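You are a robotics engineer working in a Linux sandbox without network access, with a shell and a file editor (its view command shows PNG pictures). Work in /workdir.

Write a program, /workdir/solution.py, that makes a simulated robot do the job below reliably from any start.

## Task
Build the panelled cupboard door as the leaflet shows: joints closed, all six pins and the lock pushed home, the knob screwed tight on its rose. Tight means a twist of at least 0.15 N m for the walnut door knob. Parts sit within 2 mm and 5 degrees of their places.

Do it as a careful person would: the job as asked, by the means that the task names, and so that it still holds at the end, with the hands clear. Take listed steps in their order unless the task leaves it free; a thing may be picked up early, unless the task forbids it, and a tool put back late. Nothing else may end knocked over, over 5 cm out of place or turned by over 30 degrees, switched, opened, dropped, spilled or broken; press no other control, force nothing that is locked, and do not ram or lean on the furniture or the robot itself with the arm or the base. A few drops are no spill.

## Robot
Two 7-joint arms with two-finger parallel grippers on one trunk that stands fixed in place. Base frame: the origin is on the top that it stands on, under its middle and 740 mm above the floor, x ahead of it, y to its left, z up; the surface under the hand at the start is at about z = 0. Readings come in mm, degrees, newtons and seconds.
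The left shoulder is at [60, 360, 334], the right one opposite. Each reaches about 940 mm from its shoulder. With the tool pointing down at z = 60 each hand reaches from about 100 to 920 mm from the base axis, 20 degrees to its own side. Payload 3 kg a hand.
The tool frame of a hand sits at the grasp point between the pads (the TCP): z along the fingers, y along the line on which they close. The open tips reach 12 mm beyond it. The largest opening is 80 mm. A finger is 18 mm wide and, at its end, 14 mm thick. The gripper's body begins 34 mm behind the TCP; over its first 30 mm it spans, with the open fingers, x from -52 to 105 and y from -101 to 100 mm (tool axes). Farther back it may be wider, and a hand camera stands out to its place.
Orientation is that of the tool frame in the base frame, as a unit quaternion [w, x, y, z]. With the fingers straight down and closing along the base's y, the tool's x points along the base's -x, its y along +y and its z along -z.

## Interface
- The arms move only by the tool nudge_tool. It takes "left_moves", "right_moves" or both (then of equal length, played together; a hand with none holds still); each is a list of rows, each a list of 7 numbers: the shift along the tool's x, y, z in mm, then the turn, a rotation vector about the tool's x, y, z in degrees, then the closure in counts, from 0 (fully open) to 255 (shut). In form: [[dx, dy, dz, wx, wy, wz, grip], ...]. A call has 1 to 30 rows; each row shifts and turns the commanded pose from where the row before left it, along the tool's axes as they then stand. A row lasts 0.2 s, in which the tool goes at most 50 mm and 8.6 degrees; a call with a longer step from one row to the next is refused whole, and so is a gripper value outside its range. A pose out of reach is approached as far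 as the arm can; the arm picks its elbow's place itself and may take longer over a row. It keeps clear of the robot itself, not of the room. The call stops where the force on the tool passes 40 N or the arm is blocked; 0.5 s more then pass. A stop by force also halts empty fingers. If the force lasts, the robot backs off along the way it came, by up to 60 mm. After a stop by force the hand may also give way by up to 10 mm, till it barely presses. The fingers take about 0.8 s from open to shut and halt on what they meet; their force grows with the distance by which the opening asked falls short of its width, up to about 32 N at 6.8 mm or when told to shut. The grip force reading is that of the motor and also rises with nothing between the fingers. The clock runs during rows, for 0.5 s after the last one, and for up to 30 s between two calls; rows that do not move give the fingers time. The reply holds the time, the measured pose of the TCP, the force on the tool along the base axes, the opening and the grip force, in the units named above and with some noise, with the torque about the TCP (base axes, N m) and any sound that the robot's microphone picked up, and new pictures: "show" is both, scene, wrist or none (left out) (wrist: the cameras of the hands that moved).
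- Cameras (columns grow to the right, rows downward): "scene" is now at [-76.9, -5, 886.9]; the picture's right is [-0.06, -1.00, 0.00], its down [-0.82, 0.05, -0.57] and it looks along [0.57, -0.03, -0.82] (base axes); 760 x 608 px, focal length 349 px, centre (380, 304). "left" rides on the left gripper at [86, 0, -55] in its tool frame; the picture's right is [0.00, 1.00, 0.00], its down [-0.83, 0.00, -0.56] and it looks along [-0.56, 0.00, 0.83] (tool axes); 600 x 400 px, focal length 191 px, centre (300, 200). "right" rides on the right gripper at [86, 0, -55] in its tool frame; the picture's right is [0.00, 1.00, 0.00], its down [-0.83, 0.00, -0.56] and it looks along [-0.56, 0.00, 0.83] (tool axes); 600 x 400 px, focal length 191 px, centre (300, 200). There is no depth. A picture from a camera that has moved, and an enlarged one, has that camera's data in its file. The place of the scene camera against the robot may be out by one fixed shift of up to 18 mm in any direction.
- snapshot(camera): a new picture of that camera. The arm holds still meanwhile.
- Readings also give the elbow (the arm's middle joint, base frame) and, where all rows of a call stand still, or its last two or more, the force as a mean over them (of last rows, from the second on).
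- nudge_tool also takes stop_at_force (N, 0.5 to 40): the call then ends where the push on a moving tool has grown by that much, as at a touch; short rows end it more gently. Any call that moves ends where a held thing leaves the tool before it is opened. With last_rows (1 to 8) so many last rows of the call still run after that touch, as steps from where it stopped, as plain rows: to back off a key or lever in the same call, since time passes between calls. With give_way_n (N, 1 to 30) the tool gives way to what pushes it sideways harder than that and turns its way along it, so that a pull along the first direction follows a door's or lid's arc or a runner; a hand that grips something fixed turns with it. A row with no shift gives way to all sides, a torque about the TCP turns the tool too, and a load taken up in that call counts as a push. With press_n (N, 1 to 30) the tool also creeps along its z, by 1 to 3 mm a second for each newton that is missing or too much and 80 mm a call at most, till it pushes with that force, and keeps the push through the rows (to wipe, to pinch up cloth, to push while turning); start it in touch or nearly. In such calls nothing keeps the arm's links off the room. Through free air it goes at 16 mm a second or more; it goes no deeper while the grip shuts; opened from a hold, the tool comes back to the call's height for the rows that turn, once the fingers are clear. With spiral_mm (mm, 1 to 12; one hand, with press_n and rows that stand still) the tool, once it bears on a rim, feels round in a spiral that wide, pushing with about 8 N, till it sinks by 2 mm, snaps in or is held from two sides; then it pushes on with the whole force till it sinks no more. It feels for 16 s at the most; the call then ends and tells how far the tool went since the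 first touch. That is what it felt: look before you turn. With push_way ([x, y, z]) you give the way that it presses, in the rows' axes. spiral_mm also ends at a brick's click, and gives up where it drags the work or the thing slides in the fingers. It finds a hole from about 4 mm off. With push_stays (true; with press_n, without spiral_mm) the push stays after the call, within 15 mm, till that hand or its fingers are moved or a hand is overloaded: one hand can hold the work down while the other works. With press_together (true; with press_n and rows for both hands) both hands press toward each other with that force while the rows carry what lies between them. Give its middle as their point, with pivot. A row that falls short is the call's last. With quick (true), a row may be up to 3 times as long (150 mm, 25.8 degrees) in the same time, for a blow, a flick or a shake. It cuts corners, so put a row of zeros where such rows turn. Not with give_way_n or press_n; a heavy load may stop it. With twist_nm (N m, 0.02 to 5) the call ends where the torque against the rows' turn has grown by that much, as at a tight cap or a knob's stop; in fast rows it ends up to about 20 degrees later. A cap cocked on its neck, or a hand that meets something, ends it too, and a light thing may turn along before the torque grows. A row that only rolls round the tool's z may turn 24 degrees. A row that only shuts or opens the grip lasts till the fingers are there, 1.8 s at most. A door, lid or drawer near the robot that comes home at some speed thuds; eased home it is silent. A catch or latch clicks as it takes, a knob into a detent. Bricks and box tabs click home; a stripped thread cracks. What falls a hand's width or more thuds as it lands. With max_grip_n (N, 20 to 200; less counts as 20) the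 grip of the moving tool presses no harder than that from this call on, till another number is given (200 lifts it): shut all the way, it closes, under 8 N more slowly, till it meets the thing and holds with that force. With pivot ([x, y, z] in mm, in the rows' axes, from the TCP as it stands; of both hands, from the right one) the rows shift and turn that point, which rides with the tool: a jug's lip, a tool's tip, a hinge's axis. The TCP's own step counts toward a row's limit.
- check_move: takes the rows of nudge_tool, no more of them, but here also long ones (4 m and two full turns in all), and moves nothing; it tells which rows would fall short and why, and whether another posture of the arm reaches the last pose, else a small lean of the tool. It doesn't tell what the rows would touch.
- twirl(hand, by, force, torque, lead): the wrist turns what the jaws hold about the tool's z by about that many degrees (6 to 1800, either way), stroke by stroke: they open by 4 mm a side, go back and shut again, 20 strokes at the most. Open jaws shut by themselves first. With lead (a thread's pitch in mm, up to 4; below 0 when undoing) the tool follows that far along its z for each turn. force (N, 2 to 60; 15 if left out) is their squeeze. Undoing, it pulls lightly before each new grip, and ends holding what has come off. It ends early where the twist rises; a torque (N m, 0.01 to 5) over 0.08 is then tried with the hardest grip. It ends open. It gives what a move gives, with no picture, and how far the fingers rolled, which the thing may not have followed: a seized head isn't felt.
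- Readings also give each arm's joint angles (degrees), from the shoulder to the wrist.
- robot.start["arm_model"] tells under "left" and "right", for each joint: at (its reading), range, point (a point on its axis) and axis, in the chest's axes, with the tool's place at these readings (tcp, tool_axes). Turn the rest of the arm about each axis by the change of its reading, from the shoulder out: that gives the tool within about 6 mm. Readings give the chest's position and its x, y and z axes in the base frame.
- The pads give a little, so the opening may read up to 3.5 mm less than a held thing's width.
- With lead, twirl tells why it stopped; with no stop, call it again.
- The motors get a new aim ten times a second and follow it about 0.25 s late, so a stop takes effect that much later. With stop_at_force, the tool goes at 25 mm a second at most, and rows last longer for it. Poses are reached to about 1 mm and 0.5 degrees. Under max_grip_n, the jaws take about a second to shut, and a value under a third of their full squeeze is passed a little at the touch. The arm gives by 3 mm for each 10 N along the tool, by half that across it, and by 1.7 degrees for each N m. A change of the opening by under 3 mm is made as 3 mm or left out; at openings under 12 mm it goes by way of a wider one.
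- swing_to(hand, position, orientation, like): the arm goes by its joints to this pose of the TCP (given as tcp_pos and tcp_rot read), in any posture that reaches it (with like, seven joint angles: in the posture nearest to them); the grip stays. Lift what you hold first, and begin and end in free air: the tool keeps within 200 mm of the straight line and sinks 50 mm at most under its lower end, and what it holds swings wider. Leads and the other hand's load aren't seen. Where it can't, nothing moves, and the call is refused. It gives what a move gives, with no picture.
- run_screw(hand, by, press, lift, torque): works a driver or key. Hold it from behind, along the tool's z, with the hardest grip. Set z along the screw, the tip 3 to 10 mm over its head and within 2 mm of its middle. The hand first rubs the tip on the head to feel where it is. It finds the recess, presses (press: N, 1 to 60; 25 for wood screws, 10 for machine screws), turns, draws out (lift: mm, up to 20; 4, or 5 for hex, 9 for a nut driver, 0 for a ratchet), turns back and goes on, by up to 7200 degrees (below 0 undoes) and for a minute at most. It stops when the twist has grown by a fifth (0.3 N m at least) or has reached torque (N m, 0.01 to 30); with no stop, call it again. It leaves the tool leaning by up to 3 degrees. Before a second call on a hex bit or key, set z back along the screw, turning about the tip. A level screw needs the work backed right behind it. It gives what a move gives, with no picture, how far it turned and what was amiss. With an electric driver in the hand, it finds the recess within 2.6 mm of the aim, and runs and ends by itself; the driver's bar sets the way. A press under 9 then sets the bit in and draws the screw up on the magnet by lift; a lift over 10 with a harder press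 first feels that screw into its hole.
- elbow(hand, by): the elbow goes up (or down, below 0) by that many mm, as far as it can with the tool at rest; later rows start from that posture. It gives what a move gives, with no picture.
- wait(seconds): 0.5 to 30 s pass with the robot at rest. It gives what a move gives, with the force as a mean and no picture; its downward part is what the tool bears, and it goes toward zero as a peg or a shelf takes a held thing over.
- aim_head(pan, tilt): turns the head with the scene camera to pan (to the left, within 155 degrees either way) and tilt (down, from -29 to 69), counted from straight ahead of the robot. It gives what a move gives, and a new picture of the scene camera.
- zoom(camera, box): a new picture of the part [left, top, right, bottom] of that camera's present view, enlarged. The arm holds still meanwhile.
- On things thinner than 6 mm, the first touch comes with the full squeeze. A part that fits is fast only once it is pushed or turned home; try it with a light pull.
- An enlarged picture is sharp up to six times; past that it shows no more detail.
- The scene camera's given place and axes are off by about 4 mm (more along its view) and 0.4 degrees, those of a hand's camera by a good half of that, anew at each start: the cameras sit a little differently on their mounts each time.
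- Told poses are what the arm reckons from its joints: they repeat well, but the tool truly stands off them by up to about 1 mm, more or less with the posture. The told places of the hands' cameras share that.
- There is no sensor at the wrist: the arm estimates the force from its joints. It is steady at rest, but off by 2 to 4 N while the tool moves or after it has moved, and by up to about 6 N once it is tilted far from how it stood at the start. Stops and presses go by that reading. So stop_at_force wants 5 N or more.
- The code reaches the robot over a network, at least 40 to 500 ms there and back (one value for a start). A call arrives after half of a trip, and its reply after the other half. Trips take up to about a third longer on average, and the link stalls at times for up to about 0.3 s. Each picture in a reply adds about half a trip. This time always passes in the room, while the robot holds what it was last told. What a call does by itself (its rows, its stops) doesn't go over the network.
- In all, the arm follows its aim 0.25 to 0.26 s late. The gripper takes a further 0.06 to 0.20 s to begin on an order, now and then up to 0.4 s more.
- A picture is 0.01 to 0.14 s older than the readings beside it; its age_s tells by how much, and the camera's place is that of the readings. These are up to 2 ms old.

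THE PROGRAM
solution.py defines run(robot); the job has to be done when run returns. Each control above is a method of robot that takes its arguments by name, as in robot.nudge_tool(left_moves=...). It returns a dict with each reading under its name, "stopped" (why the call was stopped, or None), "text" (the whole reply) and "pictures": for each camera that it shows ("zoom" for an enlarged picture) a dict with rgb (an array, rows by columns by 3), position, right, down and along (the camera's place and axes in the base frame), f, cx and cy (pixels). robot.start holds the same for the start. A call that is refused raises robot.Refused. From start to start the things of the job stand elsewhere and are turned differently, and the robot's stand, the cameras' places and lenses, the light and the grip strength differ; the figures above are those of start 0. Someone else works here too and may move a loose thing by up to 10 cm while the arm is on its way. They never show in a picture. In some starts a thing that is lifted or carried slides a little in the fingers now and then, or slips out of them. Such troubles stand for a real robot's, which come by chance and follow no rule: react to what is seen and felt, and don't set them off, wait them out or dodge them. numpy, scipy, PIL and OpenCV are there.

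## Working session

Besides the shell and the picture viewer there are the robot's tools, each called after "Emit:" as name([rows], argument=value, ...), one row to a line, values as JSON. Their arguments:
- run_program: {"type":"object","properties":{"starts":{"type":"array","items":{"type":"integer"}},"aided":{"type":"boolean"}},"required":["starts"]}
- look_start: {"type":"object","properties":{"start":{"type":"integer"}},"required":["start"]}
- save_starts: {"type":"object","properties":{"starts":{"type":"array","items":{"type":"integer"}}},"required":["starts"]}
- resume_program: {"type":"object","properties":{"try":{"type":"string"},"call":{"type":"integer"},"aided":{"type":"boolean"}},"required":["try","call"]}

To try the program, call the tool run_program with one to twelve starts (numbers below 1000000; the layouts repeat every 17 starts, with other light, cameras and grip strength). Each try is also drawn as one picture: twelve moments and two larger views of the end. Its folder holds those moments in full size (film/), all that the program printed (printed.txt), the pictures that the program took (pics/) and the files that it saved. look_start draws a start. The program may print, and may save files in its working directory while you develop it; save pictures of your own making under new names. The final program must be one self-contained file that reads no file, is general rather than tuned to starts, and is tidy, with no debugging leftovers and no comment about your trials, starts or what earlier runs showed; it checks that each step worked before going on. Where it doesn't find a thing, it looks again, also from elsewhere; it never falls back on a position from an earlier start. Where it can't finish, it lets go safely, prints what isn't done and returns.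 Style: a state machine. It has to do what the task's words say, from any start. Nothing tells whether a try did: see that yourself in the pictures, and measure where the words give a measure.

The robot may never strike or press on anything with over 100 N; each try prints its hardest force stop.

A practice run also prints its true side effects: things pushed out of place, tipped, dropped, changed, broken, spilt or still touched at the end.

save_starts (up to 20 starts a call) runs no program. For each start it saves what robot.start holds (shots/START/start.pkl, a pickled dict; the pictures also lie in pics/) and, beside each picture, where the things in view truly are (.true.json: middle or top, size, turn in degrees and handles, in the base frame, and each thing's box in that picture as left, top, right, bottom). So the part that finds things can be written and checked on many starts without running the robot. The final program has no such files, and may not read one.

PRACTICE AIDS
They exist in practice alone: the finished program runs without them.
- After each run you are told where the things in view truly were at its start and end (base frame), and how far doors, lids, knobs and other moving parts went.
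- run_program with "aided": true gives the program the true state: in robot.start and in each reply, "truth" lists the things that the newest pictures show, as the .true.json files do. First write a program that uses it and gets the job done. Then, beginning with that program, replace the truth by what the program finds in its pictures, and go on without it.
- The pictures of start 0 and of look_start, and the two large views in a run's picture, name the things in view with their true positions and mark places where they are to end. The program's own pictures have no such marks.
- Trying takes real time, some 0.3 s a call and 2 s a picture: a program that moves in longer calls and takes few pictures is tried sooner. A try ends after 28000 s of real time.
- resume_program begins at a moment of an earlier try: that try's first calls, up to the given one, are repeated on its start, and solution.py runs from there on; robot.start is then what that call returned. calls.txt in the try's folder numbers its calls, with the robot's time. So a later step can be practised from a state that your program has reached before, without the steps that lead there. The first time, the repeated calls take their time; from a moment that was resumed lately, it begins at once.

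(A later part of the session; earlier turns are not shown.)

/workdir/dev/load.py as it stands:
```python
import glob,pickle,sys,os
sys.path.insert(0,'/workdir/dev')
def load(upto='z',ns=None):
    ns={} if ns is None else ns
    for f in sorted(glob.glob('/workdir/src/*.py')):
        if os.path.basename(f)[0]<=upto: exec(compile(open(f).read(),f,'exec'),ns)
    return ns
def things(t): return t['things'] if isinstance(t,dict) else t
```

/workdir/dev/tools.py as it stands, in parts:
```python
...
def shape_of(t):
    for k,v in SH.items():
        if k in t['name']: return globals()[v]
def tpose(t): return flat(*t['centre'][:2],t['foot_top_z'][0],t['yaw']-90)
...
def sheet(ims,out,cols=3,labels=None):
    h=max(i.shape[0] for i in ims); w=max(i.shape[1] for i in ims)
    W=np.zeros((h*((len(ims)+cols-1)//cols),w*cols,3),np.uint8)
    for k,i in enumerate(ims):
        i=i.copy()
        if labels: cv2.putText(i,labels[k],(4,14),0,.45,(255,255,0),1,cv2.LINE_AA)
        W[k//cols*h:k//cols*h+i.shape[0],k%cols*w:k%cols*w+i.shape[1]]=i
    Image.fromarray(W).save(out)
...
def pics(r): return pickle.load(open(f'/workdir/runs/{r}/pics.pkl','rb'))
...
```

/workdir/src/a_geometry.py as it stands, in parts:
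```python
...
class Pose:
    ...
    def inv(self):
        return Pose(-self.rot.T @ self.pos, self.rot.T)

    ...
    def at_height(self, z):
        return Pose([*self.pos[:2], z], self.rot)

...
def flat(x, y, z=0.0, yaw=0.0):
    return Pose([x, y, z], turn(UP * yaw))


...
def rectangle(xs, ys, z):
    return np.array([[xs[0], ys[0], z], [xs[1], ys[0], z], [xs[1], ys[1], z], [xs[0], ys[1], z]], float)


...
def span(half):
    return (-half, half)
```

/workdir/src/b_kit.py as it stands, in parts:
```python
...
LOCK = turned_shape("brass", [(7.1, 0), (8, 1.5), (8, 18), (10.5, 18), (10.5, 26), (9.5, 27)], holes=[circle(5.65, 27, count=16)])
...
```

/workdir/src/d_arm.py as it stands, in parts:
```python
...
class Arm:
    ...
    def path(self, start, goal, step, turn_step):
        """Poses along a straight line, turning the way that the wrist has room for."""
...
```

```bash
cd /workdir && cat dev/p/head.py dev/p/probe1.py dev/p/data1.py dev/t9.py dev/t8.py
```

```text
import numpy as np, pickle, time
from scipy.spatial.transform import Rotation

UP = np.array([0.0, 0.0, 1.0])
DOWN = np.diag([-1.0, 1.0, -1.0])
def turn(vector): return Rotation.from_rotvec(np.asarray(vector, float), degrees=True).as_matrix()
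def turn_of(rot): return Rotation.from_matrix(rot).as_rotvec(degrees=True)
def wrap(a, low=-180.0): return (a - low) % 360.0 + low
class Pose:
    def __init__(self, pos=(0, 0, 0), rot=None):
        self.pos = np.array(pos, float); self.rot = np.eye(3) if rot is None else rot
    def __matmul__(self, o):
        if isinstance(o, Pose): return Pose(self.pos + self.rot @ o.pos, self.rot @ o.rot)
        return self.pos + np.asarray(o, float) @ self.rot.T
    @property
    def inv(self): return Pose(-self.rot.T @ self.pos, self.rot.T)
    def moved(self, d): return Pose(self.pos + d, self.rot)
    def at_height(self, z): return Pose([*self.pos[:2], z], self.rot)
    @property
    def yaw(self): return np.degrees(np.arctan2(self.rot[1,0]-self.rot[0,1], self.rot[0,0]+self.rot[1,1]))
def flat(x, y, z=0.0, yaw=0.0): return Pose([x, y, z], turn(UP * yaw))
def tool(x, y, z, yaw=0.0, tilt=0.0): return Pose([x, y, z], turn(UP * yaw) @ turn([0, -tilt, 0]) @ DOWN)
MOUNT = Pose([86, 0, -55], np.array([[0, 1, 0], [-.827, 0, -.563], [-.563, 0, .827]]).T)
PICS=[]
class Arm:
    def __init__(s, robot, side):
        s.robot, s.side, s.reply, s.count = robot, side, robot.start, 0
        s.shoulder = np.array([60.0, 360.0 if side == 'left' else -360.0])
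        s.low = -225.0 if side == 'left' else -135.0
        s.aim = s.pose
    def read(s, n): return s.reply[f'{s.side}_{n}']
    @property
    def pose(s):
        w, x, y, z = s.read('tcp_rot'); return Pose(s.read('tcp_pos'), Rotation.from_quat([x, y, z, w]).as_matrix())
    def bearing(s, pose):
        d = pose.pos[:2] - s.shoulder; return np.degrees(np.arctan2(d[1], d[0]))
    def split(s, pose):
        rot = pose.rot @ DOWN
        yaw = Pose(rot=rot).yaw
        lean = turn_of(rot @ turn(-UP * yaw))
        b = s.bearing(pose)
        return b + wrap(yaw - b, s.low), lean
    def margin(s, pose):
        return 180 - abs(s.split(pose)[0] - s.bearing(pose) - s.low - 180) - 16
    def rows(s, a, b, step):
        (ya, la), (yb, lb) = s.split(a), s.split(b)
        n = int(max(1, np.ceil(np.linalg.norm(b.pos - a.pos) / step), np.ceil((abs(yb - ya) + np.linalg.norm(lb - la)) / 8)))
        out, last = [], a
        for t in np.arange(1, n + 1) / n:
            now = Pose(a.pos + t * (b.pos - a.pos), turn(la + t * (lb - la)) @ turn(UP * (ya + t * (yb - ya))) @ DOWN)
            d = last.inv @ now
            out.append([*map(float, d.pos), *map(float, turn_of(d.rot)), s.count]); last = now
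        return out
    def log(s, tag):
        r=s.reply;h=s.side
        extra=[l for l in r['text'].split('\n') if not l.startswith(('stops so','left_','right_','clock','chest','head','left joints','right joints'))]
        e=s.pose.pos-s.aim.pos
        print(f"{tag:10s}",h[0],r[h+'_tcp_pos'],'e',np.round(e,1),'a',np.round(turn_of(s.pose.rot@s.aim.rot.T),1),'F',r[h+'_ft_force'],'T',r[h+'_ft_torque'],'w',r[h+'_gripper_width'],r[h+'_gripper_force'],'q',np.round(r[h+'_joint angles']).astype(int),' | '.join(extra)[:300])
    def send(s, rows, **k): s.reply = s.robot.nudge_tool(**{s.side + '_moves': rows}, **k)
    def move(s, goal, step=40, tag='move', **k):
        start = s.pose; rows = s.rows(start, goal, step)
        for i in range(0, len(rows), 30):
            s.send(rows[i:i+30], **k)
            if s.reply['stopped']: break
        stop = s.reply['stopped']; s.aim = goal
        s.log(tag)
        if stop: s.aim = s.pose
        return stop
    def by(s, d, **k): return s.move(s.aim.moved(np.array(d, float)), **k)
    def grip(s, w, **k):
        s.count = int(np.clip(round(255 * (1 - w / 80)), 0, 255)); s.send([[0] * 6 + [s.count]], **k); s.log('grip')
    def rest(s, n=2, tag='rest', **k):
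        s.send([[0] * 6 + [s.count]] * n, **k); s.log(tag)
    def travel(s, goal, z, step=40):
        if s.aim.pos[2] < z - 1: s.move(s.aim.at_height(z), step, 'up')
        s.move(goal.at_height(max(z, goal.pos[2])), step, 'over')
        if goal.pos[2] < z - 1: s.move(goal, step, 'down')
    def zoom(s, P, size, name):
        d = (s.pose @ MOUNT).inv @ np.array(P, float)
        u, v = 300 + 190.6 * d[0] / d[2], 200 + 190.6 * d[1] / d[2]
        w = np.clip(190.6 * size / d[2], 100, 600); h = w * 2 / 3
        l, t = np.clip(u - w / 2, 0, 600 - w), np.clip(v - h / 2, 0, 400 - h)
        r = s.robot.zoom(camera=s.side, box=[int(l), int(t), int(l + w), int(t + h)])
        PICS.append(dict(name=name, hand=s.side, pic=r['pictures']['zoom'], pose=(s.pose.pos, s.pose.rot), w=s.read('gripper_width'), truth=r.get('truth')))
        pickle.dump(PICS, open('pics.pkl', 'wb'))
        return r
def things(r):
    t=r['truth']; return t['things'] if isinstance(t,dict) else t
def find(r,name,near):
    c=[t for t in things(r) if name in t['name']]
    return min(c,key=lambda t:np.linalg.norm(np.array(t['centre'][:2])-np.array(near[:2]))) if c else None
def tp(t): return flat(*t['centre'][:2],t['foot_top_z'][0],t['yaw']-90)
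def run(robot):
    t0=time.time()
    A={h:Arm(robot,h) for h in('left','right')}
    PARK={'left':tool(420,480,300),'right':tool(420,-480,300)}
    r=robot.zoom(camera='scene',box=[130,130,630,530])
    T0=things(r)
    b=find(r,'kit board',[0,0]); D=flat(*b['centre'][:2],0,b['yaw']-90)@flat(-111,0)
    for h in A: A[h].move(PARK[h])
    cur=[None]
    def use(h):
        if cur[0] and cur[0]!=h: A[cur[0]].travel(PARK[cur[0]],200)
        cur[0]=h; return A[h]
    def pick(a,name,near,w,grips,goal,z,size=300):
        for k in range(4):
            t=find({'truth':T0},name,near) if k==0 else t
            P=tp(t)
            g=max(grips,key=lambda g:min(a.margin(P@g),a.margin(goal@g)))
            a.grip(min(80,w+10))
            a.travel((P@g).at_height(135),135)
            a.rest()
            t=find(a.zoom(P@[0,0,20],size,name+' hover'),name,P.pos); P=tp(t); print(t)
            a.move((P@g).moved(UP*25))
            a.move((P@g),15,stop_at_force=8)
            a.grip(0)
            a.move(a.aim.at_height(z),20)
            if a.read('gripper_width')>w-4:
                a.move((goal@g).at_height(z),25,'carry')
                a.rest()
                if a.read('gripper_width')>w-4:
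                    a.zoom(a.aim.pos,size if size<200 else 600,name+' held')
                    return g
            print('SLIP',name)
            a.grip(60); a.move(a.aim.at_height(150))
            t=find(a.zoom(a.aim.pos*[1,1,0],2000,name+' lost'),name,a.aim.pos); print(t)
        raise SystemError
    X=D.rot[:,0]
    for i,(name,w,Y) in enumerate((('narrow door',32,-5),('top door',40,-89),('wide door',50,84))):
        a=use('right'); goal=D@flat(94,Y,9)
        g=pick(a,name,[0,0],w,[tool(0,0,15,0),tool(0,0,15,180)],goal,75)
        a.move((goal@g).moved(UP*12),20); a.rest()
        a.move((goal@g).moved(-UP*3),5,'set',stop_at_force=6)
        a.grip(w+8); a.move(goal@g); a.grip(0)
        a.by(-X*40,step=5,tag='slide',stop_at_force=6); a.rest(3)
        if i==0:
            a.by(X*5,step=2,tag='pull',stop_at_force=6); a.rest(3)
            a.by(-X*10,step=2,tag='slide',stop_at_force=8); a.rest(3)
        a.grip(w+8); a.by(UP*110); a.rest(); print(find(a.zoom(D@[62,Y,29],330,name+' in'),name,[0,0]))
    pans=[t for t in T0 if 'panel' in t['name']]
    for t,Y in zip(pans,(-45,35)):
        a=use('left'); goal=D@flat(158,Y,9)
        gs=[]
        P=tp(t)
        best=max([(f,y) for f in(0,180) for y in(0,180)],key=lambda c:min(a.margin(P@flat(0,0,0,c[0])@tool(15,0,16,c[1])),a.margin(goal@tool(15,0,16,c[1]))))
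        goal=goal@flat(0,0,0,-best[0])
        g=pick(a,'panel',t['centre'],59,[flat(0,0,0,best[0])@tool(15,0,16,best[1])],goal,75)
        a.move((goal@g).moved(UP*12),20); a.rest()
        a.move((goal@g).moved(-UP*3),5,'set',stop_at_force=6)
        a.grip(68); a.move(goal@g); a.grip(0)
        a.by(-X*50,step=5,tag='slide',stop_at_force=6); a.rest(3)
        a.grip(68); a.by(UP*30); a.grip(20)
        a.move(D@tool(192,Y,54,best[1])); a.move(D@tool(192,Y,25,best[1]),10,stop_at_force=6)
        a.move(D@tool(112,Y,25,best[1]),5,'push',stop_at_force=6); a.rest(3)
        a.by(X*6); a.by(UP*110); a.rest(); print(find(a.zoom(D@[62,Y,29],330,'panel in'),'panel',D@[62,Y,29]))
    a=use('right'); goal=D@flat(155,0,9)
    g=pick(a,'closing',[0,0],38,[tool(0,17,15,90),tool(0,17,15,-90)],goal,75,400)
    a.move((goal@g).moved(UP*12),20); a.rest()
    a.move((goal@g).moved(-UP*3),5,'set',stop_at_force=6)
    a.grip(46); a.by(UP*60); a.grip(80)
    a.travel(D@tool(190,0,150,0),150); a.rest()
    print(find(a.zoom(D@[100,0,29],380,'stile set'),'closing',[0,0]))
    a.move(D@tool(190,0,50,0)); a.move(D@tool(190,0,26,0),10,stop_at_force=6)
    a.move(D@tool(146,0,26,0),4,'push',stop_at_force=6); a.rest(3)
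    a.by(X*6); a.travel(D@tool(150,0,150,0),150); a.rest()
    print(find(a.zoom(D@[62,0,29],380,'closed'),'closing',[0,0]))
    pins=[t for t in T0 if 'pin' in t['name']]
    holes=[(x,y) for x in(6,118) for y in(-89,-5,84)]
    a=use('left')
    for i,(t,hl) in enumerate(zip(pins,holes)):
        P=flat(*t['centre'][:2],12,D.yaw); goal=D@flat(*hl,12)
        yaw=-180 if hl[0]<50 else -90
        t['yaw']=D.yaw+90
        a.grip(20); a.travel(P@tool(0,0,60,yaw),85); a.rest()
        if i in(0,3): a.zoom(P@[0,0,30],200,'pin hover')
        a.move(P@tool(0,0,34,yaw),10,stop_at_force=8); a.grip(0); a.by(UP*50,step=15)
        g=tool(0,0,34,yaw)
        a.move((goal@g).moved(UP*50),25,'carry'); a.move((goal@g).moved(UP*21),15); a.rest()
        if a.read('gripper_width')<4: print('SLIP pin',i); a.by(UP*80); a.zoom(a.aim.pos*[1,1,0],2000,'pin lost'); continue
        if i in(0,3): a.zoom(a.aim.pos-UP*15,90,'pin held')
        a.move((goal@g).moved(-UP*5),4,'insert',stop_at_force=8); a.rest(3)
        if i in (0,3):
            a.by(UP*4,step=1,tag='pull',stop_at_force=6); a.rest(3)
            a.by(-UP*20,step=2,tag='insert',stop_at_force=25); a.rest(3)
            a.by(UP*4,step=1,tag='pull'); a.rest(3)
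            a.by(-UP*20,step=2,tag='insert',stop_at_force=8); a.rest(3)
        a.grip(20); a.by(UP*30)
    for name,w,gz,gl,hz,yaw in(('rose',28,10,(127,-47,29),16,-180),('lock',21,28,(127,40,12),21,-180),('knob',28,26,(127,-47,33),12,-180)):
        t=find({'truth':T0},name,[0,0]); t['yaw']=D.yaw+90
        goal=D@flat(*gl); g=tool(0,0,gz,yaw)
        for k in range(3):
            P=flat(*t['centre'][:2],t['foot_top_z'][0],D.yaw)
            a.grip(w+10); a.travel((P@g).moved(UP*60),100); a.rest()
            t=find(a.zoom(P@[0,0,15],120,name+' hover'),name,P.pos); print(t)
            P=flat(*t['centre'][:2],t['foot_top_z'][0],D.yaw)
            a.move((P@g).moved(UP*25)); a.move(P@g,10,stop_at_force=8); a.grip(0); a.move(a.aim.at_height(62+gz),15)
            if a.read('gripper_width')>w-4: break
            print('SLIP',name)
        a.move((goal@g).at_height(62+gz),25,'carry'); a.move((goal@g).moved(UP*hz),10); a.rest()
        a.zoom(a.aim.pos-UP*15,110,name+' held')
        a.move((goal@g).moved(-UP*4),2,'insert',stop_at_force=7); a.rest(3)
        a.zoom(a.aim.pos-UP*15,110,name+' touched')
        if name=='lock':
            a.by(-UP*30,step=2,tag='insert',stop_at_force=15); a.rest(3)
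            a.by(-UP*30,step=2,tag='insert',stop_at_force=28); a.rest(3)
            a.by(UP*4,step=1,tag='pull'); a.rest(3)
            a.by(-UP*20,step=2,tag='insert',stop_at_force=15); a.rest(3)
        if name=='knob':
            for k in range(4):
                a.reply=robot.twirl(hand=a.side,by=1800,force=15,torque=0.25,lead=0.8); a.log('twirl'); a.aim=a.pose
                a.zoom(a.aim.pos-UP*15,110,name+' twirled')
                if 'stopped' in a.reply['text']: break
        a.grip(w+10); a.move(a.aim.at_height(100)); a.rest(); print(find(a.zoom(goal@[0,0,10],130,name+' in'),name,[0,0]))
    a.travel(D@tool(150,0,170,0),150); a.rest(); a.zoom(D@[62,0,29],380,'done')
    a.travel(PARK['left'],200)
    print('time',time.time()-t0)
    for i in range(12): print('.'*200)
import pickle
PICS=[]
def things(r):
    t=r['truth']; return t['things'] if isinstance(t,dict) else t
def tp(t): return flat(*t['centre'][:2],t['foot_top_z'][0],t['yaw']-90)
class Tap:
    def __init__(s,robot): s.r=robot; s.start=robot.start; s.name=''; s.rd=dict(robot.start)
    def __getattr__(s,n):
        f=getattr(s.r,n)
        def g(**k):
            r=f(**k)
            if n in('zoom','snapshot'):
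                c=k['camera']; PICS.append(dict(name=s.name,hand=c,pic=list(r['pictures'].values())[0],w=s.rd.get(c+'_gripper_width'),truth=r.get('truth')))
            elif n=='check_move':
                if 'short' in r['text']: print('   ',s.name,r['text'][:300])
            else: s.rd.update(r)
            return r
        return g
def run(robot):
    try: go(Tap(robot))
    finally: pickle.dump(PICS,open('pics.pkl','wb'))
def go(robot):
    rd=dict(robot.start); A={h:Arm(robot,h,rd) for h in('left','right')}
    for a in A.values(): a.move(a.home)
    robot.name='scene'; r=robot.snapshot(camera='scene'); T=things(r); v=View(r['pictures']['scene'],Pose())
    D=tp([t for t in T if 'rose' in t['name']][0]).at_height(0)@flat(-233,-200)
    for s in(1,-1):
        robot.name='tile'; robot.zoom(camera='scene',box=zoom_box(v.project(D@rectangle((-160,350),(-20*s,520*s),10)),(760,608)))
    for side,a in A.items():
        sg=a.sign
        c=D@[10,0,29]; az=np.degrees(np.arctan2(*(c-a.shoulder)[1::-1]))
        for i,(ro,z) in enumerate(((135,170),(45,110),(-45,170),(-135,110))):
            g=tool(*(D@[40,0,0])[:2],z,az-45*sg+ro*sg)
            try:
                if i==0: a.reaches(g.at_height(300),g); a.move(g.at_height(300),g)
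                else: a.move(g)
            except Setback as e: print(e,g.pos,rd['text']); continue
            robot.name='calib'; a.look(D@rectangle(span(40),span(125),29))
        for t in T:
            n=t['name']; P=tp(t); Y=(D.inv@P.pos)[1]
            if 'board' in n or 'hanging' in n or (Y>0)!=(sg>0): continue
            if 'pin' in n and length((D.inv@P.pos)[:2]-[165,222])>5: continue
            robot.name=n
            try:
                if 'rail' in n or 'panel' in n or 'stile' in n:
                    gs=[P@tool(0,0,15,y+(90 if 'stile' in n else 0)) for y in(0,180)]
                    g=max(gs,key=lambda g:-(D.inv.rot@g.rot[:,0])[0]*-1-2*(abs(a.roll(g))>150))
                    hv=g.at_height(165 if 'stile' in n else 135)
                    if 'wide' in n:
                        for q in gs: a.reaches(q.at_height(135),q)
                    if not a.reaches(hv): continue
                    a.move(hv); robot.name=n+' hover'; a.look(P@rectangle(span(110),span(110),20))
                    if 'top' in n or 'wide' in n:
                        for s in(1,-1):
                            q=hv@Pose([-40,110*s,0])
                            if (D.inv@q.pos)[0]<-30: q=q.at_height(190)
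                            if a.reaches(q):
                                a.move(q); robot.name=n+' side'; a.look(P@rectangle(span(75),span(35),10))
                else:
                    for y in (0,80):
                        g=tool(*P.pos[:2],105,D.yaw+180+y*sg-40*sg)
                        if abs(a.roll(g))>160: g=g@flat(0,0,0,180)
                        a.move(g); robot.name=n+' hover'; a.look(P@box(span(40),span(40),(0,30)))
            except Setback as e: print(n,'SETBACK',e,rd['text'])
        a.move(a.pose.at_height(300),a.home)
from tools import *
np.set_printoptions(precision=2,suppress=True)
def setup(r):
    P=pics(r); D=door_of(P); cam=Camera(); V=[View(p['pic'],cam) for p in P[1:3]]; B=D@flat(111,0); v=View(P[0]['pic'],cam)
    b=locate([v],BOARD,[flat(500,0)],400,(0,),spread=(30,30,20,.5,.5,8))[0]
    if abs(wrap(b.pose.yaw-D.yaw))>90: b.pose=b.pose@flat(0,0,0,180)
    b=fit(V,BOARD,b.pose,(30,30,20,.5,.5,8),(6,4,3,2,1.5)); cam.correction=v.told.inv@B@b.pose.inv@v.told
    V[0].balance(B@BOARD.cloud)
    return P,D,B,V,v,b
if __name__=='__main__':
  ims=[]
  for r,s in [('017_start11',WIDE_RAIL),('017_start10',TOP_RAIL),('017_start10',LOCK),('015_start9',ROSE),('015_start9',LOCK),('017_start12',LOCK)]:
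    P,D,B,V,v,b=setup(r); t=[t for t in things(P[0]['truth']) if shape_of(t) is s][0]; T=tpose(t)
    F=locate(V,s,T,(30,30),(T.pos[2],),count=2); w=max(V,key=lambda w:w.sees(w.project(T@s.corners)).mean())
    print(r,t['tilt'],[(round(f.support,2),(T.inv@f.pose).pos,round(f.pose.tilt),round(colour_share(V,s,f.pose),2)) for f in F],[(T.inv@q).pos for q in search(V,s,T,(30,30),(T.pos[2],),2,1.8)])
    c=w.project(T@s.middle); k=4 if s.round else 2.5
    im=draw(w,[(s,F[0])],k); ims.append(cv2.getRectSubPix(im,(450,400),tuple((c*k).tolist())))
    if s.round: print(np.percentile(w.tints(T@s.cloud*1)-w.camera.grey,[10,50,90],axis=0).tolist())
  sheet(ims,'tmp/s.png',3)
from t9 import *
import time
NAMES={'HANG':HANGING,'CLOS':CLOSING,'WIDE':WIDE_RAIL,'TOP':TOP_RAIL,'NAR':NARROW_RAIL,'PANEL':PANEL,'PIN':PIN,'ROSE':ROSE,'LOCK':LOCK,'KNOB':KNOB}
for r in RUNS:
    P,D,B,V,v,b=setup(r)
    G=locate([v],EASEL_FOOT,[D@flat(-250,0)],250,(0,),spread=(30,30,1,.5,.5,8))
    print(r,'board',round(b.support,2),v.camera.correction.pos,'easel',[round(float(g.support),2) for g in G])
    T=things(P[0]['truth']); t0=time.time(); K=[]
    for n,s in NAMES.items():
        F=locate(V,s,[B@flat(x,y) for x in(-125,125) for y in(-375,-125,125,375)],130,{'PIN':(12,),'ROSE':(19,)}.get(n,(9,)),wanted={'PIN':6,'PANEL':2}.get(n,1),known=K); K+=F; tt=[tpose(t) for t in T if shape_of(t) is s] if n!='HANG' else [D.at_height(9)]
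        out=[]
        for f in F[:7 if n=='PIN' else 3]:
            d=min(tt,key=lambda q:length((q.pos-f.pose.pos)[:2])); e=length((d.pos-f.pose.pos)[:2])
            out.append(f"{f.support:.2f}"+(f"t{f.pose.tilt:.0f}" if f.pose.tilt>4 else '')+(f"[{e:.0f}"+('' if s.round else f",{wrap((f.pose.yaw-d.yaw)*(1 if n in('HANG','CLOS') else 2)):.0f}")+"]" if e<15 else ''))
        print(' ',n,*out,end=';')
    print(f'{time.time()-t0:.1f}s')
```

View /workdir/start0/pics/000_scene.png

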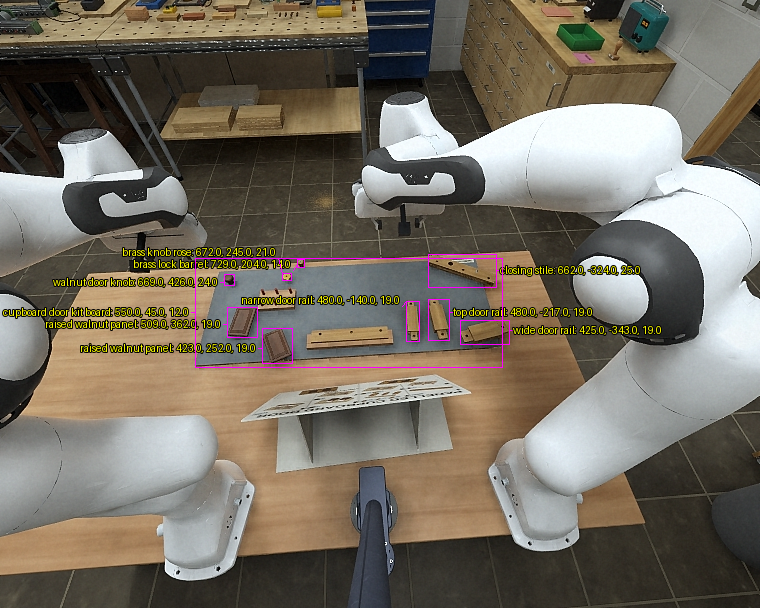

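```bash
cd /workdir && ls shots; ls shots/0 shots/0/pics 2>/dev/null; python3 - <<'E'
import json,glob
f=sorted(glob.glob('shots/*/pics/*scene*.true.json'))[0]
j=json.load(open(f)); print(type(j), (list(j.keys()) if isinstance(j,dict) else ''))
T=j['things'] if isinstance(j,dict) else j
for t in T: print(t)
E
```

```text
0
1
10
11
12
13
14
15
16
2
3
4
5
6
7
8
9
shots/0:
pics
start.pkl

shots/0/pics:
000_left.json
000_left.png
000_left.true.json
000_right.json
000_right.png
000_right.true.json
000_scene.json
000_scene.png
000_scene.true.json
<class 'dict'> ['time_s', 'things']
{'name': 'top door rail', 'centre': [480.0, -217.0, 19.0], 'size': [40.0, 138.0, 20.0], 'yaw': -87.0, 'tilt': 0, 'foot_top_z': [9.0, 29.0], 'box': [428, 299, 449, 340]}
{'name': 'narrow door rail', 'centre': [480.0, -140.0, 19.0], 'size': [32.0, 138.0, 20.0], 'yaw': 88.0, 'tilt': 0, 'foot_top_z': [9.0, 29.0], 'box': [406, 301, 419, 341]}
{'name': 'wide door rail', 'centre': [425.0, -343.0, 19.0], 'size': [50.0, 138.0, 20.0], 'yaw': -169.0, 'tilt': 0, 'foot_top_z': [9.0, 29.0], 'box': [460, 320, 509, 344]}
{'name': 'raised walnut panel', 'centre': [423.0, 252.0, 19.0], 'size': [59.0, 97.0, 20.0], 'yaw': -67.0, 'tilt': 0, 'foot_top_z': [9.0, 29.0], 'box': [262, 328, 292, 363]}
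{'name': 'raised walnut panel', 'centre': [509.0, 362.0, 19.0], 'size': [59.0, 97.0, 20.0], 'yaw': 82.0, 'tilt': 0, 'foot_top_z': [9.0, 29.0], 'box': [227, 307, 257, 337]}
{'name': 'closing stile', 'centre': [662.0, -324.0, 25.0], 'size': [218.0, 38.0, 32.0], 'yaw': 62.0, 'tilt': 0, 'foot_top_z': [9.0, 41.0], 'box': [428, 254, 496, 287]}
{'name': 'red joint pin', 'centre': [562.0, 225.0, 29.0], 'size': [8.0, 8.0, 34.0], 'yaw': 90.0, 'tilt': 0, 'foot_top_z': [12.0, 46.0]}
{'name': 'red joint pin', 'centre': [562.0, 267.0, 29.0], 'size': [8.0, 8.0, 34.0], 'yaw': 90.0, 'tilt': 0, 'foot_top_z': [12.0, 46.0]}
{'name': 'red joint pin', 'centre': [562.0, 309.0, 29.0], 'size': [8.0, 8.0, 34.0], 'yaw': 90.0, 'tilt': 0, 'foot_top_z': [12.0, 46.0]}
{'name': 'red joint pin', 'centre': [604.0, 225.0, 29.0], 'size': [8.0, 8.0, 34.0], 'yaw': 90.0, 'tilt': 0, 'foot_top_z': [12.0, 46.0]}
{'name': 'red joint pin', 'centre': [604.0, 267.0, 29.0], 'size': [8.0, 8.0, 34.0], 'yaw': 90.0, 'tilt': 0, 'foot_top_z': [12.0, 46.0]}
{'name': 'red joint pin', 'centre': [604.0, 309.0, 29.0], 'size': [8.0, 8.0, 34.0], 'yaw': 90.0, 'tilt': 0, 'foot_top_z': [12.0, 46.0]}
{'name': 'brass lock barrel', 'centre': [729.0, 204.0, 14.0], 'size': [21.0, 21.0, 27.0], 'yaw': -127.0, 'tilt': 0, 'foot_top_z': [0.0, 27.0], 'box': [297, 259, 304, 267]}
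{'name': 'brass knob rose', 'centre': [672.0, 245.0, 21.0], 'size': [28.0, 28.0, 4.0], 'yaw': 90.0, 'tilt': 0, 'foot_top_z': [19.0, 23.0], 'box': [282, 273, 291, 280]}
{'name': 'walnut door knob', 'centre': [669.0, 426.0, 24.0], 'size': [28.0, 28.0, 30.0], 'yaw': 119.0, 'tilt': 0, 'foot_top_z': [9.0, 39.0], 'box': [224, 274, 234, 285]}
{'name': 'cupboard door kit board', 'centre': [550.0, 45.0, 12.0], 'size': [860.0, 340.0, 24.0], 'yaw': 90.0, 'tilt': 0, 'foot_top_z': [0.0, 24.0], 'box': [195, 258, 502, 367]}
```

```bash
cd /workdir && ls runs; tail -60 runs/011_start22/printed.txt | cut -c1-220 | head -60
```

```text
002_start0
003_start0
004_start0
005_start13
006_start13
007_start0
008_start0
009_start0
010_start17
010_start34
011_start22
011_start25
011_start31
011_start51
012_start22
013_start22
014_start11
014_start15
014_start2
014_start6
014_start7
014_start9
015_start9
016_start9
017_start10
017_start11
017_start12
017_start2
017_start6
017_start7
move       l [729.8, 149.9, 53.6] e [-0.2 -0.1  0.6] a [-0.   0.1 -0. ] F [-0.1, 0.1, 0.1] T [0.11, -0.16, -0.01] w 30.8 0.0 q [  22   48   -6   88    6   44 -166] 
move       l [729.6, 150.3, 28.2] e [-0.4  0.3  0.2] a [-0.   0.1 -0. ] F [-1.5, -1.4, -0.1] T [0.15, -0.28, 0.07] w 30.8 0.0 q [  22   51   -5   87    6   42 -166] 
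grip       l [729.4, 150.2, 28.1] e [-0.6  0.2  0.1] a [-0.   0.1 -0. ] F [-1.5, -1.3, -0.2] T [0.15, -0.27, 0.07] w 20.0 28.3 q [  22   51   -5   87    6   42 -166] 
move       l [730.0, 150.7, 89.2] e [ 0.   0.7 -0.8] a [-0.   0.1 -0. ] F [-0.5, -0.3, -1.1] T [0.1, -0.16, 0.09] w 20.0 28.2 q [  22   44   -5   89    5   46 -165] 
carry      l [566.0, 84.4, 90.0] e [ 0.  -0.6  0. ] a [ 0.  -0.1  0.1] F [-0.1, -0.7, -0.6] T [0.16, -0.05, 0.04] w 20.0 28.0 q [  34   27   -5  122    4   32 -154] 
move       l [566.9, 84.5, 61.3] e [ 0.9 -0.5  0.3] a [-0.1 -0.1  0.1] F [-1.8, -1.1, -1.1] T [0.11, -0.23, 0.16] w 20.0 27.4 q [  33   30   -4  121    5   29 -155] 
rest       l [566.9, 84.5, 60.8] e [ 0.9 -0.5 -0.2] a [ 0.  -0.1  0.1] F [-1.4, -1.2, -1.6] T [0.14, -0.19, 0.18] w 20.0 28.2 q [  33   30   -4  121    5   29 -155] 
insert     l [566.2, 84.4, 41.1] e [ 0.2 -0.6  5.1] a [ 0.  -0.1  0.1] F [-0.5, -0.7, 0.1] T [0.21, -0.02, 0.11] w 20.0 28.4 q [  33   33   -4  120    5   27 -155] stopped in row 13 (left hand): the force on the tool cha
rest       l [566.2, 84.4, 41.1] e [0. 0. 0.] a [0. 0. 0.] F [-0.6, -0.9, 0.2] T [0.21, -0.03, 0.11] w 20.0 27.6 q [  33   33   -4  120    5   27 -155] 
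insert     l [566.3, 84.3, 41.1] e [ 0.1 -0.1 30. ] a [0. 0. 0.] F [-0.3, 0.0, 1.3] T [0.05, -0.04, 0.1] w 20.0 27.9 q [  33   33   -4  120    4   27 -154] stopped in row 5 (left hand): the force on the tool changed by a
rest       l [566.3, 84.3, 41.1] e [0. 0. 0.] a [0. 0. 0.] F [0.2, -0.1, 0.6] T [0.04, -0.05, 0.08] w 20.0 27.7 q [  33   33   -4  120    4   27 -154] 
insert     l [566.6, 84.2, 41.1] e [ 0.3 -0.1 30. ] a [0. 0. 0.] F [-0.2, -0.8, 0.8] T [0.14, -0.02, 0.05] w 20.0 28.4 q [  32   33   -3  120    4   27 -154] stopped in row 7 (left hand): the force on the tool changed by
rest       l [565.7, 84.3, 41.1] e [-0.9  0.1  0. ] a [0. 0. 0.] F [0.8, -1.0, 0.2] T [0.2, -0.05, 0.05] w 20.0 27.9 q [  32   33   -3  120    4   27 -154] 
pull       l [566.3, 84.2, 44.3] e [-0.3  0.  -0.8] a [0. 0. 0.] F [0.0, -1.0, -1.9] T [0.15, -0.14, 0.04] w 20.0 28.0 q [  32   33   -3  120    4   27 -154] 
rest       l [566.4, 84.2, 44.3] e [-0.2  0.  -0.8] a [0. 0. 0.] F [0.0, -0.9, -1.7] T [0.14, -0.14, 0.05] w 20.0 27.8 q [  32   33   -3  120    4   27 -154] 
insert     l [567.2, 84.2, 41.1] e [ 0.6  0.  16. ] a [0. 0. 0.] F [0.4, -0.8, -0.1] T [0.11, -0.02, 0.06] w 20.0 28.5 q [  32   33   -3  120    4   27 -154] stopped in row 7 (left hand): the force on the tool changed by
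rest       l [567.1, 84.1, 41.1] e [-0.1 -0.1  0. ] a [0. 0. 0.] F [0.8, -0.4, -0.3] T [0.11, -0.04, 0.06] w 20.0 28.0 q [  32   33   -3  120    4   27 -154] 
grip       l [567.1, 84.1, 41.1] e [-0.1 -0.1  0. ] a [0. 0. 0.] F [0.7, -1.0, -0.4] T [0.09, -0.03, 0.06] w 30.8 0.1 q [  32   33   -3  120    4   27 -154] 
move       l [566.4, 85.1, 99.7] e [-0.8  0.9 -0.3] a [0. 0. 0.] F [-0.6, -0.9, -0.9] T [0.14, -0.14, -0.01] w 30.8 0.1 q [  32   26   -3  122    2   33 -153] 
rest       l [566.7, 84.9, 99.8] e [-0.5  0.7 -0.2] a [0. 0. 0.] F [-0.8, -1.1, -0.8] T [0.16, -0.13, -0.01] w 30.8 0.1 q [  32   26   -3  122    2   33 -153] 
{'name': 'brass lock barrel', 'centre': [567.0, 84.0, 25.0], 'size': [21.0, 21.0, 27.0], 'yaw': 83.0, 'tilt': 0, 'foot_top_z': [11.0, 38.0]}
grip       l [566.7, 84.9, 99.7] e [-0.5  0.7 -0.3] a [0. 0. 0.] F [-0.7, -1.1, -0.7] T [0.16, -0.12, -0.02] w 37.6 0.2 q [  32   26   -3  122    2   33 -153] 
over       l [699.0, 0.4, 100.2] e [ 0.  -0.6  0.2] a [0.1 0.1 0.1] F [-1.6, -0.4, -0.9] T [0.04, -0.2, -0.03] w 37.6 0.1 q [  31   49   -3   79    2   52 -152] 
down       l [698.6, 1.3, 94.6] e [-0.4  0.3 -0.4] a [ 0.  -0.1 -0.5] F [0.2, 0.3, -0.4] T [0.1, -0.02, 0.1] w 37.6 0.1 q [  31   49   -2   80    2   51 -152] 
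rest       l [698.5, 1.3, 94.6] e [-0.5  0.3 -0.4] a [ 0.  -0.1 -0.5] F [0.2, 0.3, -0.4] T [0.09, -0.01, 0.11] w 37.6 0.0 q [  31   49   -2   80    2   51 -152] 
{'name': 'walnut door knob', 'centre': [699.0, 1.0, 24.0], 'size': [28.0, 28.0, 30.0], 'yaw': -86.0, 'tilt': 0, 'foot_top_z': [9.0, 39.0]}
move       l [700.1, -0.1, 60.7] e [ 1.1 -1.1  0.7] a [-0.1 -0.1  0.1] F [-0.5, 0.1, -0.1] T [-0.05, -0.05, 0.01] w 37.6 0.0 q [  31   53   -2   78    2   49 -152] 
move       l [698.3, 1.8, 34.1] e [-0.7  0.8 -0.9] a [-0.   0.3  0.1] F [0.3, -0.1, 1.4] T [-0.03, -0.12, -0.03] w 37.6 0.0 q [  30   56   -2   77    2   47 -152] 
grip       l [698.1, 1.6, 34.2] e [-0.9  0.6 -0.8] a [-0.   0.3  0.1] F [0.6, 0.1, 1.2] T [-0.06, -0.07, -0.03] w 26.8 27.6 q [  30   56   -2   77    2   47 -152] 
move       l [698.9, 0.7, 88.6] e [-0.1 -0.3  0.6] a [ 0.  -0.1  0.1] F [-0.3, -0.9, -1.5] T [0.03, -0.17, 0.12] w 26.8 28.3 q [  32   50   -3   79    3   51 -152] 
carry      l [565.2, -0.5, 87.7] e [-0.8  1.5 -0.3] a [ 0.  -0.2  0.1] F [-0.2, -0.6, -0.7] T [0.15, -0.13, 0.08] w 26.8 28.2 q [  38   32   -3  111    2   36 -146] 
move       l [566.6, -2.3, 70.3] e [ 0.6 -0.3 -0.7] a [-0.1  0.5 -0.5] F [-1.2, -1.1, -1.3] T [0.1, -0.21, 0.18] w 26.8 27.8 q [  37   35   -2  110    2   35 -147] 
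rest       l [566.6, -2.6, 70.7] e [ 0.6 -0.6 -0.3] a [-0.1  0.5 -0.5] F [-0.7, -1.3, -0.9] T [0.14, -0.14, 0.15] w 26.8 28.1 q [  38   35   -2  110    2   35 -146] 
insert     l [565.7, -2.4, 62.9] e [-0.3 -0.4  7.9] a [ 0.  -0.1 -0. ] F [-2.1, -0.1, 0.7] T [0.11, -0.24, 0.12] w 26.8 28.3 q [  38   36   -2  110    2   34 -146] stopped in row 6 (left hand): the force on the tool chan
rest       l [565.7, -2.4, 62.9] e [0. 0. 0.] a [-0.   0.   0.1] F [-2.1, -0.7, -0.1] T [0.07, -0.23, 0.12] w 26.8 28.4 q [  38   36   -2  110    2   34 -146] 
twirl      l [563.4, -1.3, 61.6] e [-2.3  1.1 -1.3] a [ -0.3  -0.5 -80.8] F [0.1, 0.4, -0.9] T [0.03, -0.13, 0.01] w 42.0 0.0 q [  -5   46   42  108  -45   43 -197] fingers rolled: 980.0 | strokes: 6
twirl      l [563.7, -0.6, 60.8] e [ 0.3  0.7 -0.8] a [-0.4  0.4 -0.3] F [-1.3, -0.8, -0.4] T [0.09, -0.25, 0.06] w 42.0 0.2 q [  -9   50   47  108  -50   45 -196] fingers rolled: 900.0 | strokes: 6
twirl      l [563.8, -0.9, 60.9] e [ 0.1 -0.3  0.1] a [ 0.2  0.3 23. ] F [-1.8, -1.0, -0.5] T [0.15, -0.29, 0.0] w 41.6 0.0 q [  -6   48   44  108  -47   44 -174] fingers rolled: 334.0 | strokes: 4 | stopped: the twist a
grip       l [563.8, -0.9, 60.9] e [0. 0. 0.] a [0. 0. 0.] F [-1.8, -0.9, -0.5] T [0.14, -0.3, 0.01] w 37.6 0.0 q [  -6   48   44  108  -47   44 -174] 
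move       l [563.4, -1.0, 100.0] e [-0.4 -0.1  0. ] a [0. 0. 0.] F [-0.8, -1.2, -1.9] T [0.11, -0.16, -0.01] w 37.6 0.0 q [  -9   44   47  110  -43   46 -176] 
rest       l [563.7, -1.1, 100.1] e [-0.1 -0.2  0.1] a [0. 0. 0.] F [-0.8, -1.3, -1.8] T [0.12, -0.18, 0.0] w 37.6 0.1 q [  -9   44   47  109  -43   46 -176] 
{'name': 'brass knob rose', 'centre': [566.0, -5.0, 31.0], 'size': [28.0, 28.0, 4.0], 'yaw': 89.0, 'tilt': 0, 'foot_top_z': [29.0, 33.0]}
up         l [563.3, -0.4, 149.8] e [-0.5  0.5 -0.2] a [0. 0. 0.] F [-1.2, 0.0, -1.3] T [0.01, -0.23, 0.01] w 37.6 0.1 q [ -12   39   52  110  -39   50 -178] 
over       l [589.6, 45.2, 170.8] e [0.6 0.2 0.8] a [0.  0.  0.3] F [-1.3, 0.5, -0.7] T [-0.03, -0.16, 0.06] w 37.6 0.0 q [ 20  23  11 112  -6  45  35] 
rest       l [589.5, 45.2, 170.5] e [0.5 0.2 0.5] a [0. 0. 0.] F [-1.4, 0.5, -0.6] T [-0.03, -0.17, 0.05] w 37.6 0.1 q [ 20  23  11 112  -6  45  35] 
up         l [589.2, 45.2, 199.7] e [ 0.2  0.2 -0.3] a [ 0.  -0.1  0. ] F [-0.9, -0.4, 0.0] T [0.02, -0.21, -0.02] w 37.6 0.1 q [ 20  21  12 112  -6  48  34] 
over       l [419.6, 477.7, 300.9] e [-0.4 -2.3  0.9] a [0. 0. 0.] F [-1.1, -1.6, -0.8] T [0.2, -0.25, -0.06] w 37.6 0.1 q [ -5 -28 -12 151  -7  57 -12] 
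time 591.8370521068573
........................................................................................................................................................................................................
........................................................................................................................................................................................................
........................................................................................................................................................................................................
........................................................................................................................................................................................................
........................................................................................................................................................................................................
........................................................................................................................................................................................................
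........................................................................................................................................................................................................
........................................................................................................................................................................................................
........................................................................................................................................................................................................
........................................................................................................................................................................................................
........................................................................................................................................................................................................
........................................................................................................................................................................................................
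```

```bash
cd /workdir && cat > dev/layouts.py <<'E'
from tools import *
import json
def layout(n):
    T=json.load(open(f'/workdir/shots/{n}/pics/000_scene.true.json'))['things']
    D=tpose([t for t in T if 'rose' in t['name']][0]).at_height(0)@flat(-233,-200)
    return D,T
if __name__=='__main__':
  ims=[]
  for n in range(17):
    D,T=layout(n); im=np.full((230,500,3),255,np.uint8)
    px=lambda P:np.round(np.stack([250-P[:,1]*.48,190-P[:,0]*.48],1)).astype(np.int32)
    cv2.polylines(im,[px(flat(111,0)@rectangle(span(170),span(430),0))],True,(120,120,120))
    cv2.polylines(im,[px(rectangle((-19,143),span(109),0))],True,(200,200,200))
    cv2.polylines(im,[px(rectangle((105,185),(160,285),0))],True,(200,200,200))
    for t in T:
        s=shape_of(t)
        if s is None: continue
        P=D.inv@tpose(t)
        col={'oak':(200,140,40),'walnut':(90,40,20),'red':(255,0,0),'brass':(0,160,0)}[s.material]
        if s is LOCK: col=(0,0,255)
        for so in s.solids: cv2.fillConvexPoly(im,cv2.convexHull(px(P@so)),col)
        if t['tilt'] or t['foot_top_z'][0]<8: cv2.putText(im,f"t{t['tilt']} z{t['foot_top_z'][0]}",tuple(px(P.pos[None])[0].tolist()),0,.4,(255,0,255))
    cv2.putText(im,f"{n}: D={D.pos[0]:.0f},{D.pos[1]:.0f} yaw {D.yaw:.0f} n={len(T)}",(4,14),0,.45,(0,0,0))
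    ims.append(im)
  sheet(ims,'/workdir/tmp/s.png',3)
E
cd dev && python3 layouts.py
```

```text
(no output)
```

View /workdir/tmp/s.png

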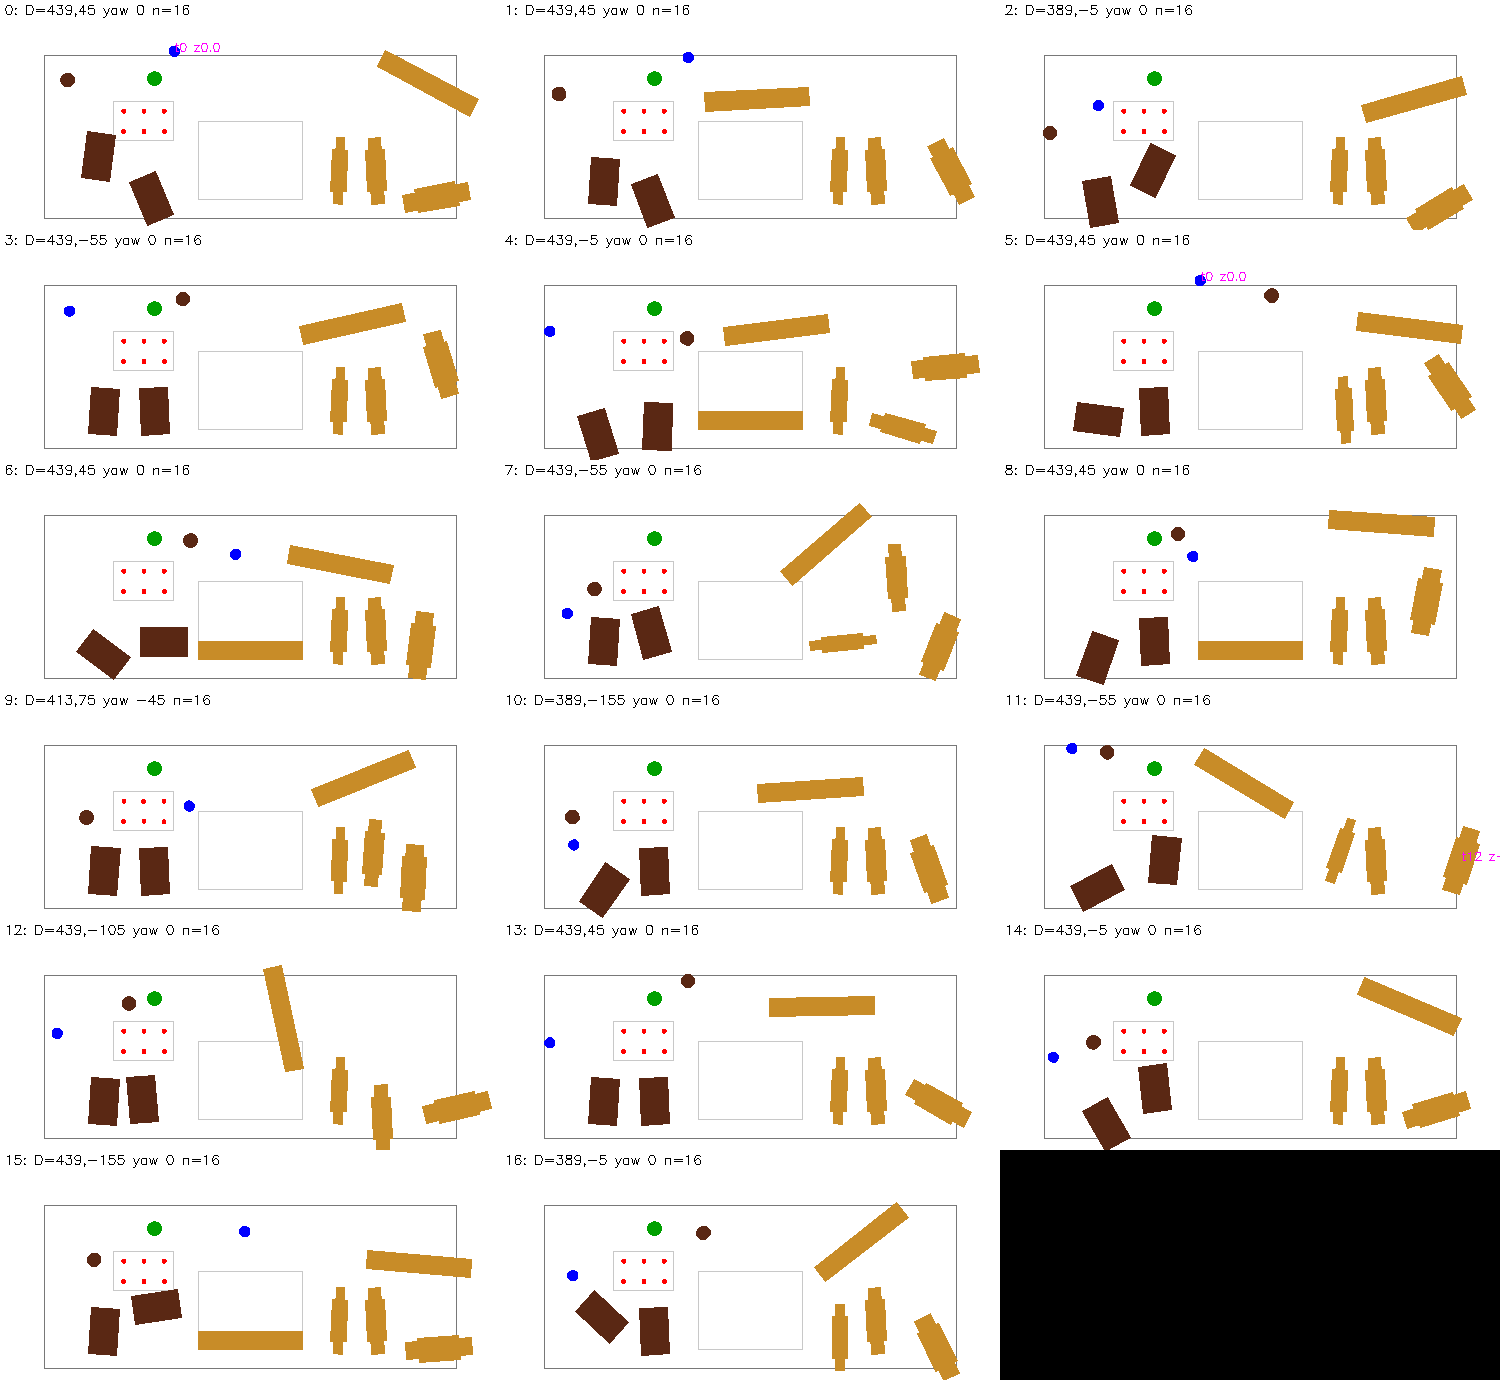

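```bash
cd /workdir && python3 - <<'E'
import sys; sys.path.insert(0,'dev')
from tools import *
for r in ['014_start15','017_start12']:
    print(r,[(i,p['name'][:22],p['hand'][0]) for i,p in enumerate(pics(r))])
E
cat dev/sheet2.py; tail -3 runs/011_start22/calls.txt | cut -c1-200
```

```text
014_start15 [(0, 'scene', 's'), (1, 'tile', 's'), (2, 'tile', 's'), (3, 'calib', 'l'), (4, 'calib', 'l'), (5, 'calib', 'l'), (6, 'calib', 'l'), (7, 'raised walnut panel ho', 'l'), (8, 'raised walnut panel ho', 'l'), (9, 'red joint pin hover', 'l'), (10, 'red joint pin hover', 'l'), (11, 'brass lock barrel hove', 'l'), (12, 'brass lock barrel hove', 'l'), (13, 'brass knob rose hover', 'l'), (14, 'brass knob rose hover', 'l'), (15, 'walnut door knob hover', 'l'), (16, 'walnut door knob hover', 'l'), (17, 'calib', 'r'), (18, 'calib', 'r'), (19, 'calib', 'r'), (20, 'calib', 'r'), (21, 'top door rail hover', 'r'), (22, 'top door rail side', 'r'), (23, 'top door rail side', 'r'), (24, 'narrow door rail hover', 'r'), (25, 'wide door rail hover', 'r'), (26, 'wide door rail side', 'r'), (27, 'wide door rail side', 'r'), (28, 'closing stile hover', 'r')]
017_start12 [(0, 'scene', 's'), (1, 'tile', 's'), (2, 'tile', 's'), (3, 'calib', 'l'), (4, 'calib', 'l'), (5, 'calib', 'l'), (6, 'calib', 'l'), (7, 'raised walnut panel ho', 'l'), (8, 'raised walnut panel ho', 'l'), (9, 'red joint pin hover', 'l'), (10, 'red joint pin hover', 'l'), (11, 'brass lock barrel hove', 'l'), (12, 'brass lock barrel hove', 'l'), (13, 'brass knob rose hover', 'l'), (14, 'brass knob rose hover', 'l'), (15, 'walnut door knob hover', 'l'), (16, 'walnut door knob hover', 'l'), (17, 'calib', 'r'), (18, 'calib', 'r'), (19, 'calib', 'r'), (20, 'calib', 'r'), (21, 'top door rail hover', 'r'), (22, 'top door rail side', 'r'),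 (23, 'top door rail side', 'r'), (24, 'narrow door rail hover', 'r'), (25, 'wide door rail hover', 'r'), (26, 'wide door rail side', 'r'), (27, 'wide door rail side', 'r'), (28, 'closing stile hover', 'r')]
import sys,pickle
from PIL import Image,ImageDraw
# usage: out.png scale run:name|idx ...
ims=[]; sc=float(sys.argv[2])
for a in sys.argv[3:]:
    run,sel=a.split(':')
    P=pickle.load(open(f'runs/{run}/pics.pkl','rb'))
    for s in sel.split(','):
        for i,p in enumerate(P):
            if (s.isdigit() and int(s)==i) or (not s.isdigit() and s.replace('_',' ') in p['name']): ims.append((f"{run} {i} {p['name']}",p['pic']['rgb']))
w,h=int(600*sc),int(400*sc); cols=max(1,min(len(ims),1800//w))
W=Image.new('RGB',(w*cols,h*((len(ims)+cols-1)//cols)))
for k,(n,rgb) in enumerate(ims):
    im=Image.fromarray(rgb).resize((w,h),Image.LANCZOS); ImageDraw.Draw(im).text((5,5),n,fill=(255,255,0))
    W.paste(im,((k%cols)*w,(k//cols)*h))
W.save(sys.argv[1])
360 767.4 s zoom
361 768.7 s nudge_tool
362 772.8 s nudge_tool
```

```bash
cd /workdir && python3 dev/sheet2.py tmp/s.png 0.95 014_start15:7,8,10,14,22,23,26,27 017_start12:7
```

```text
(no output)
```

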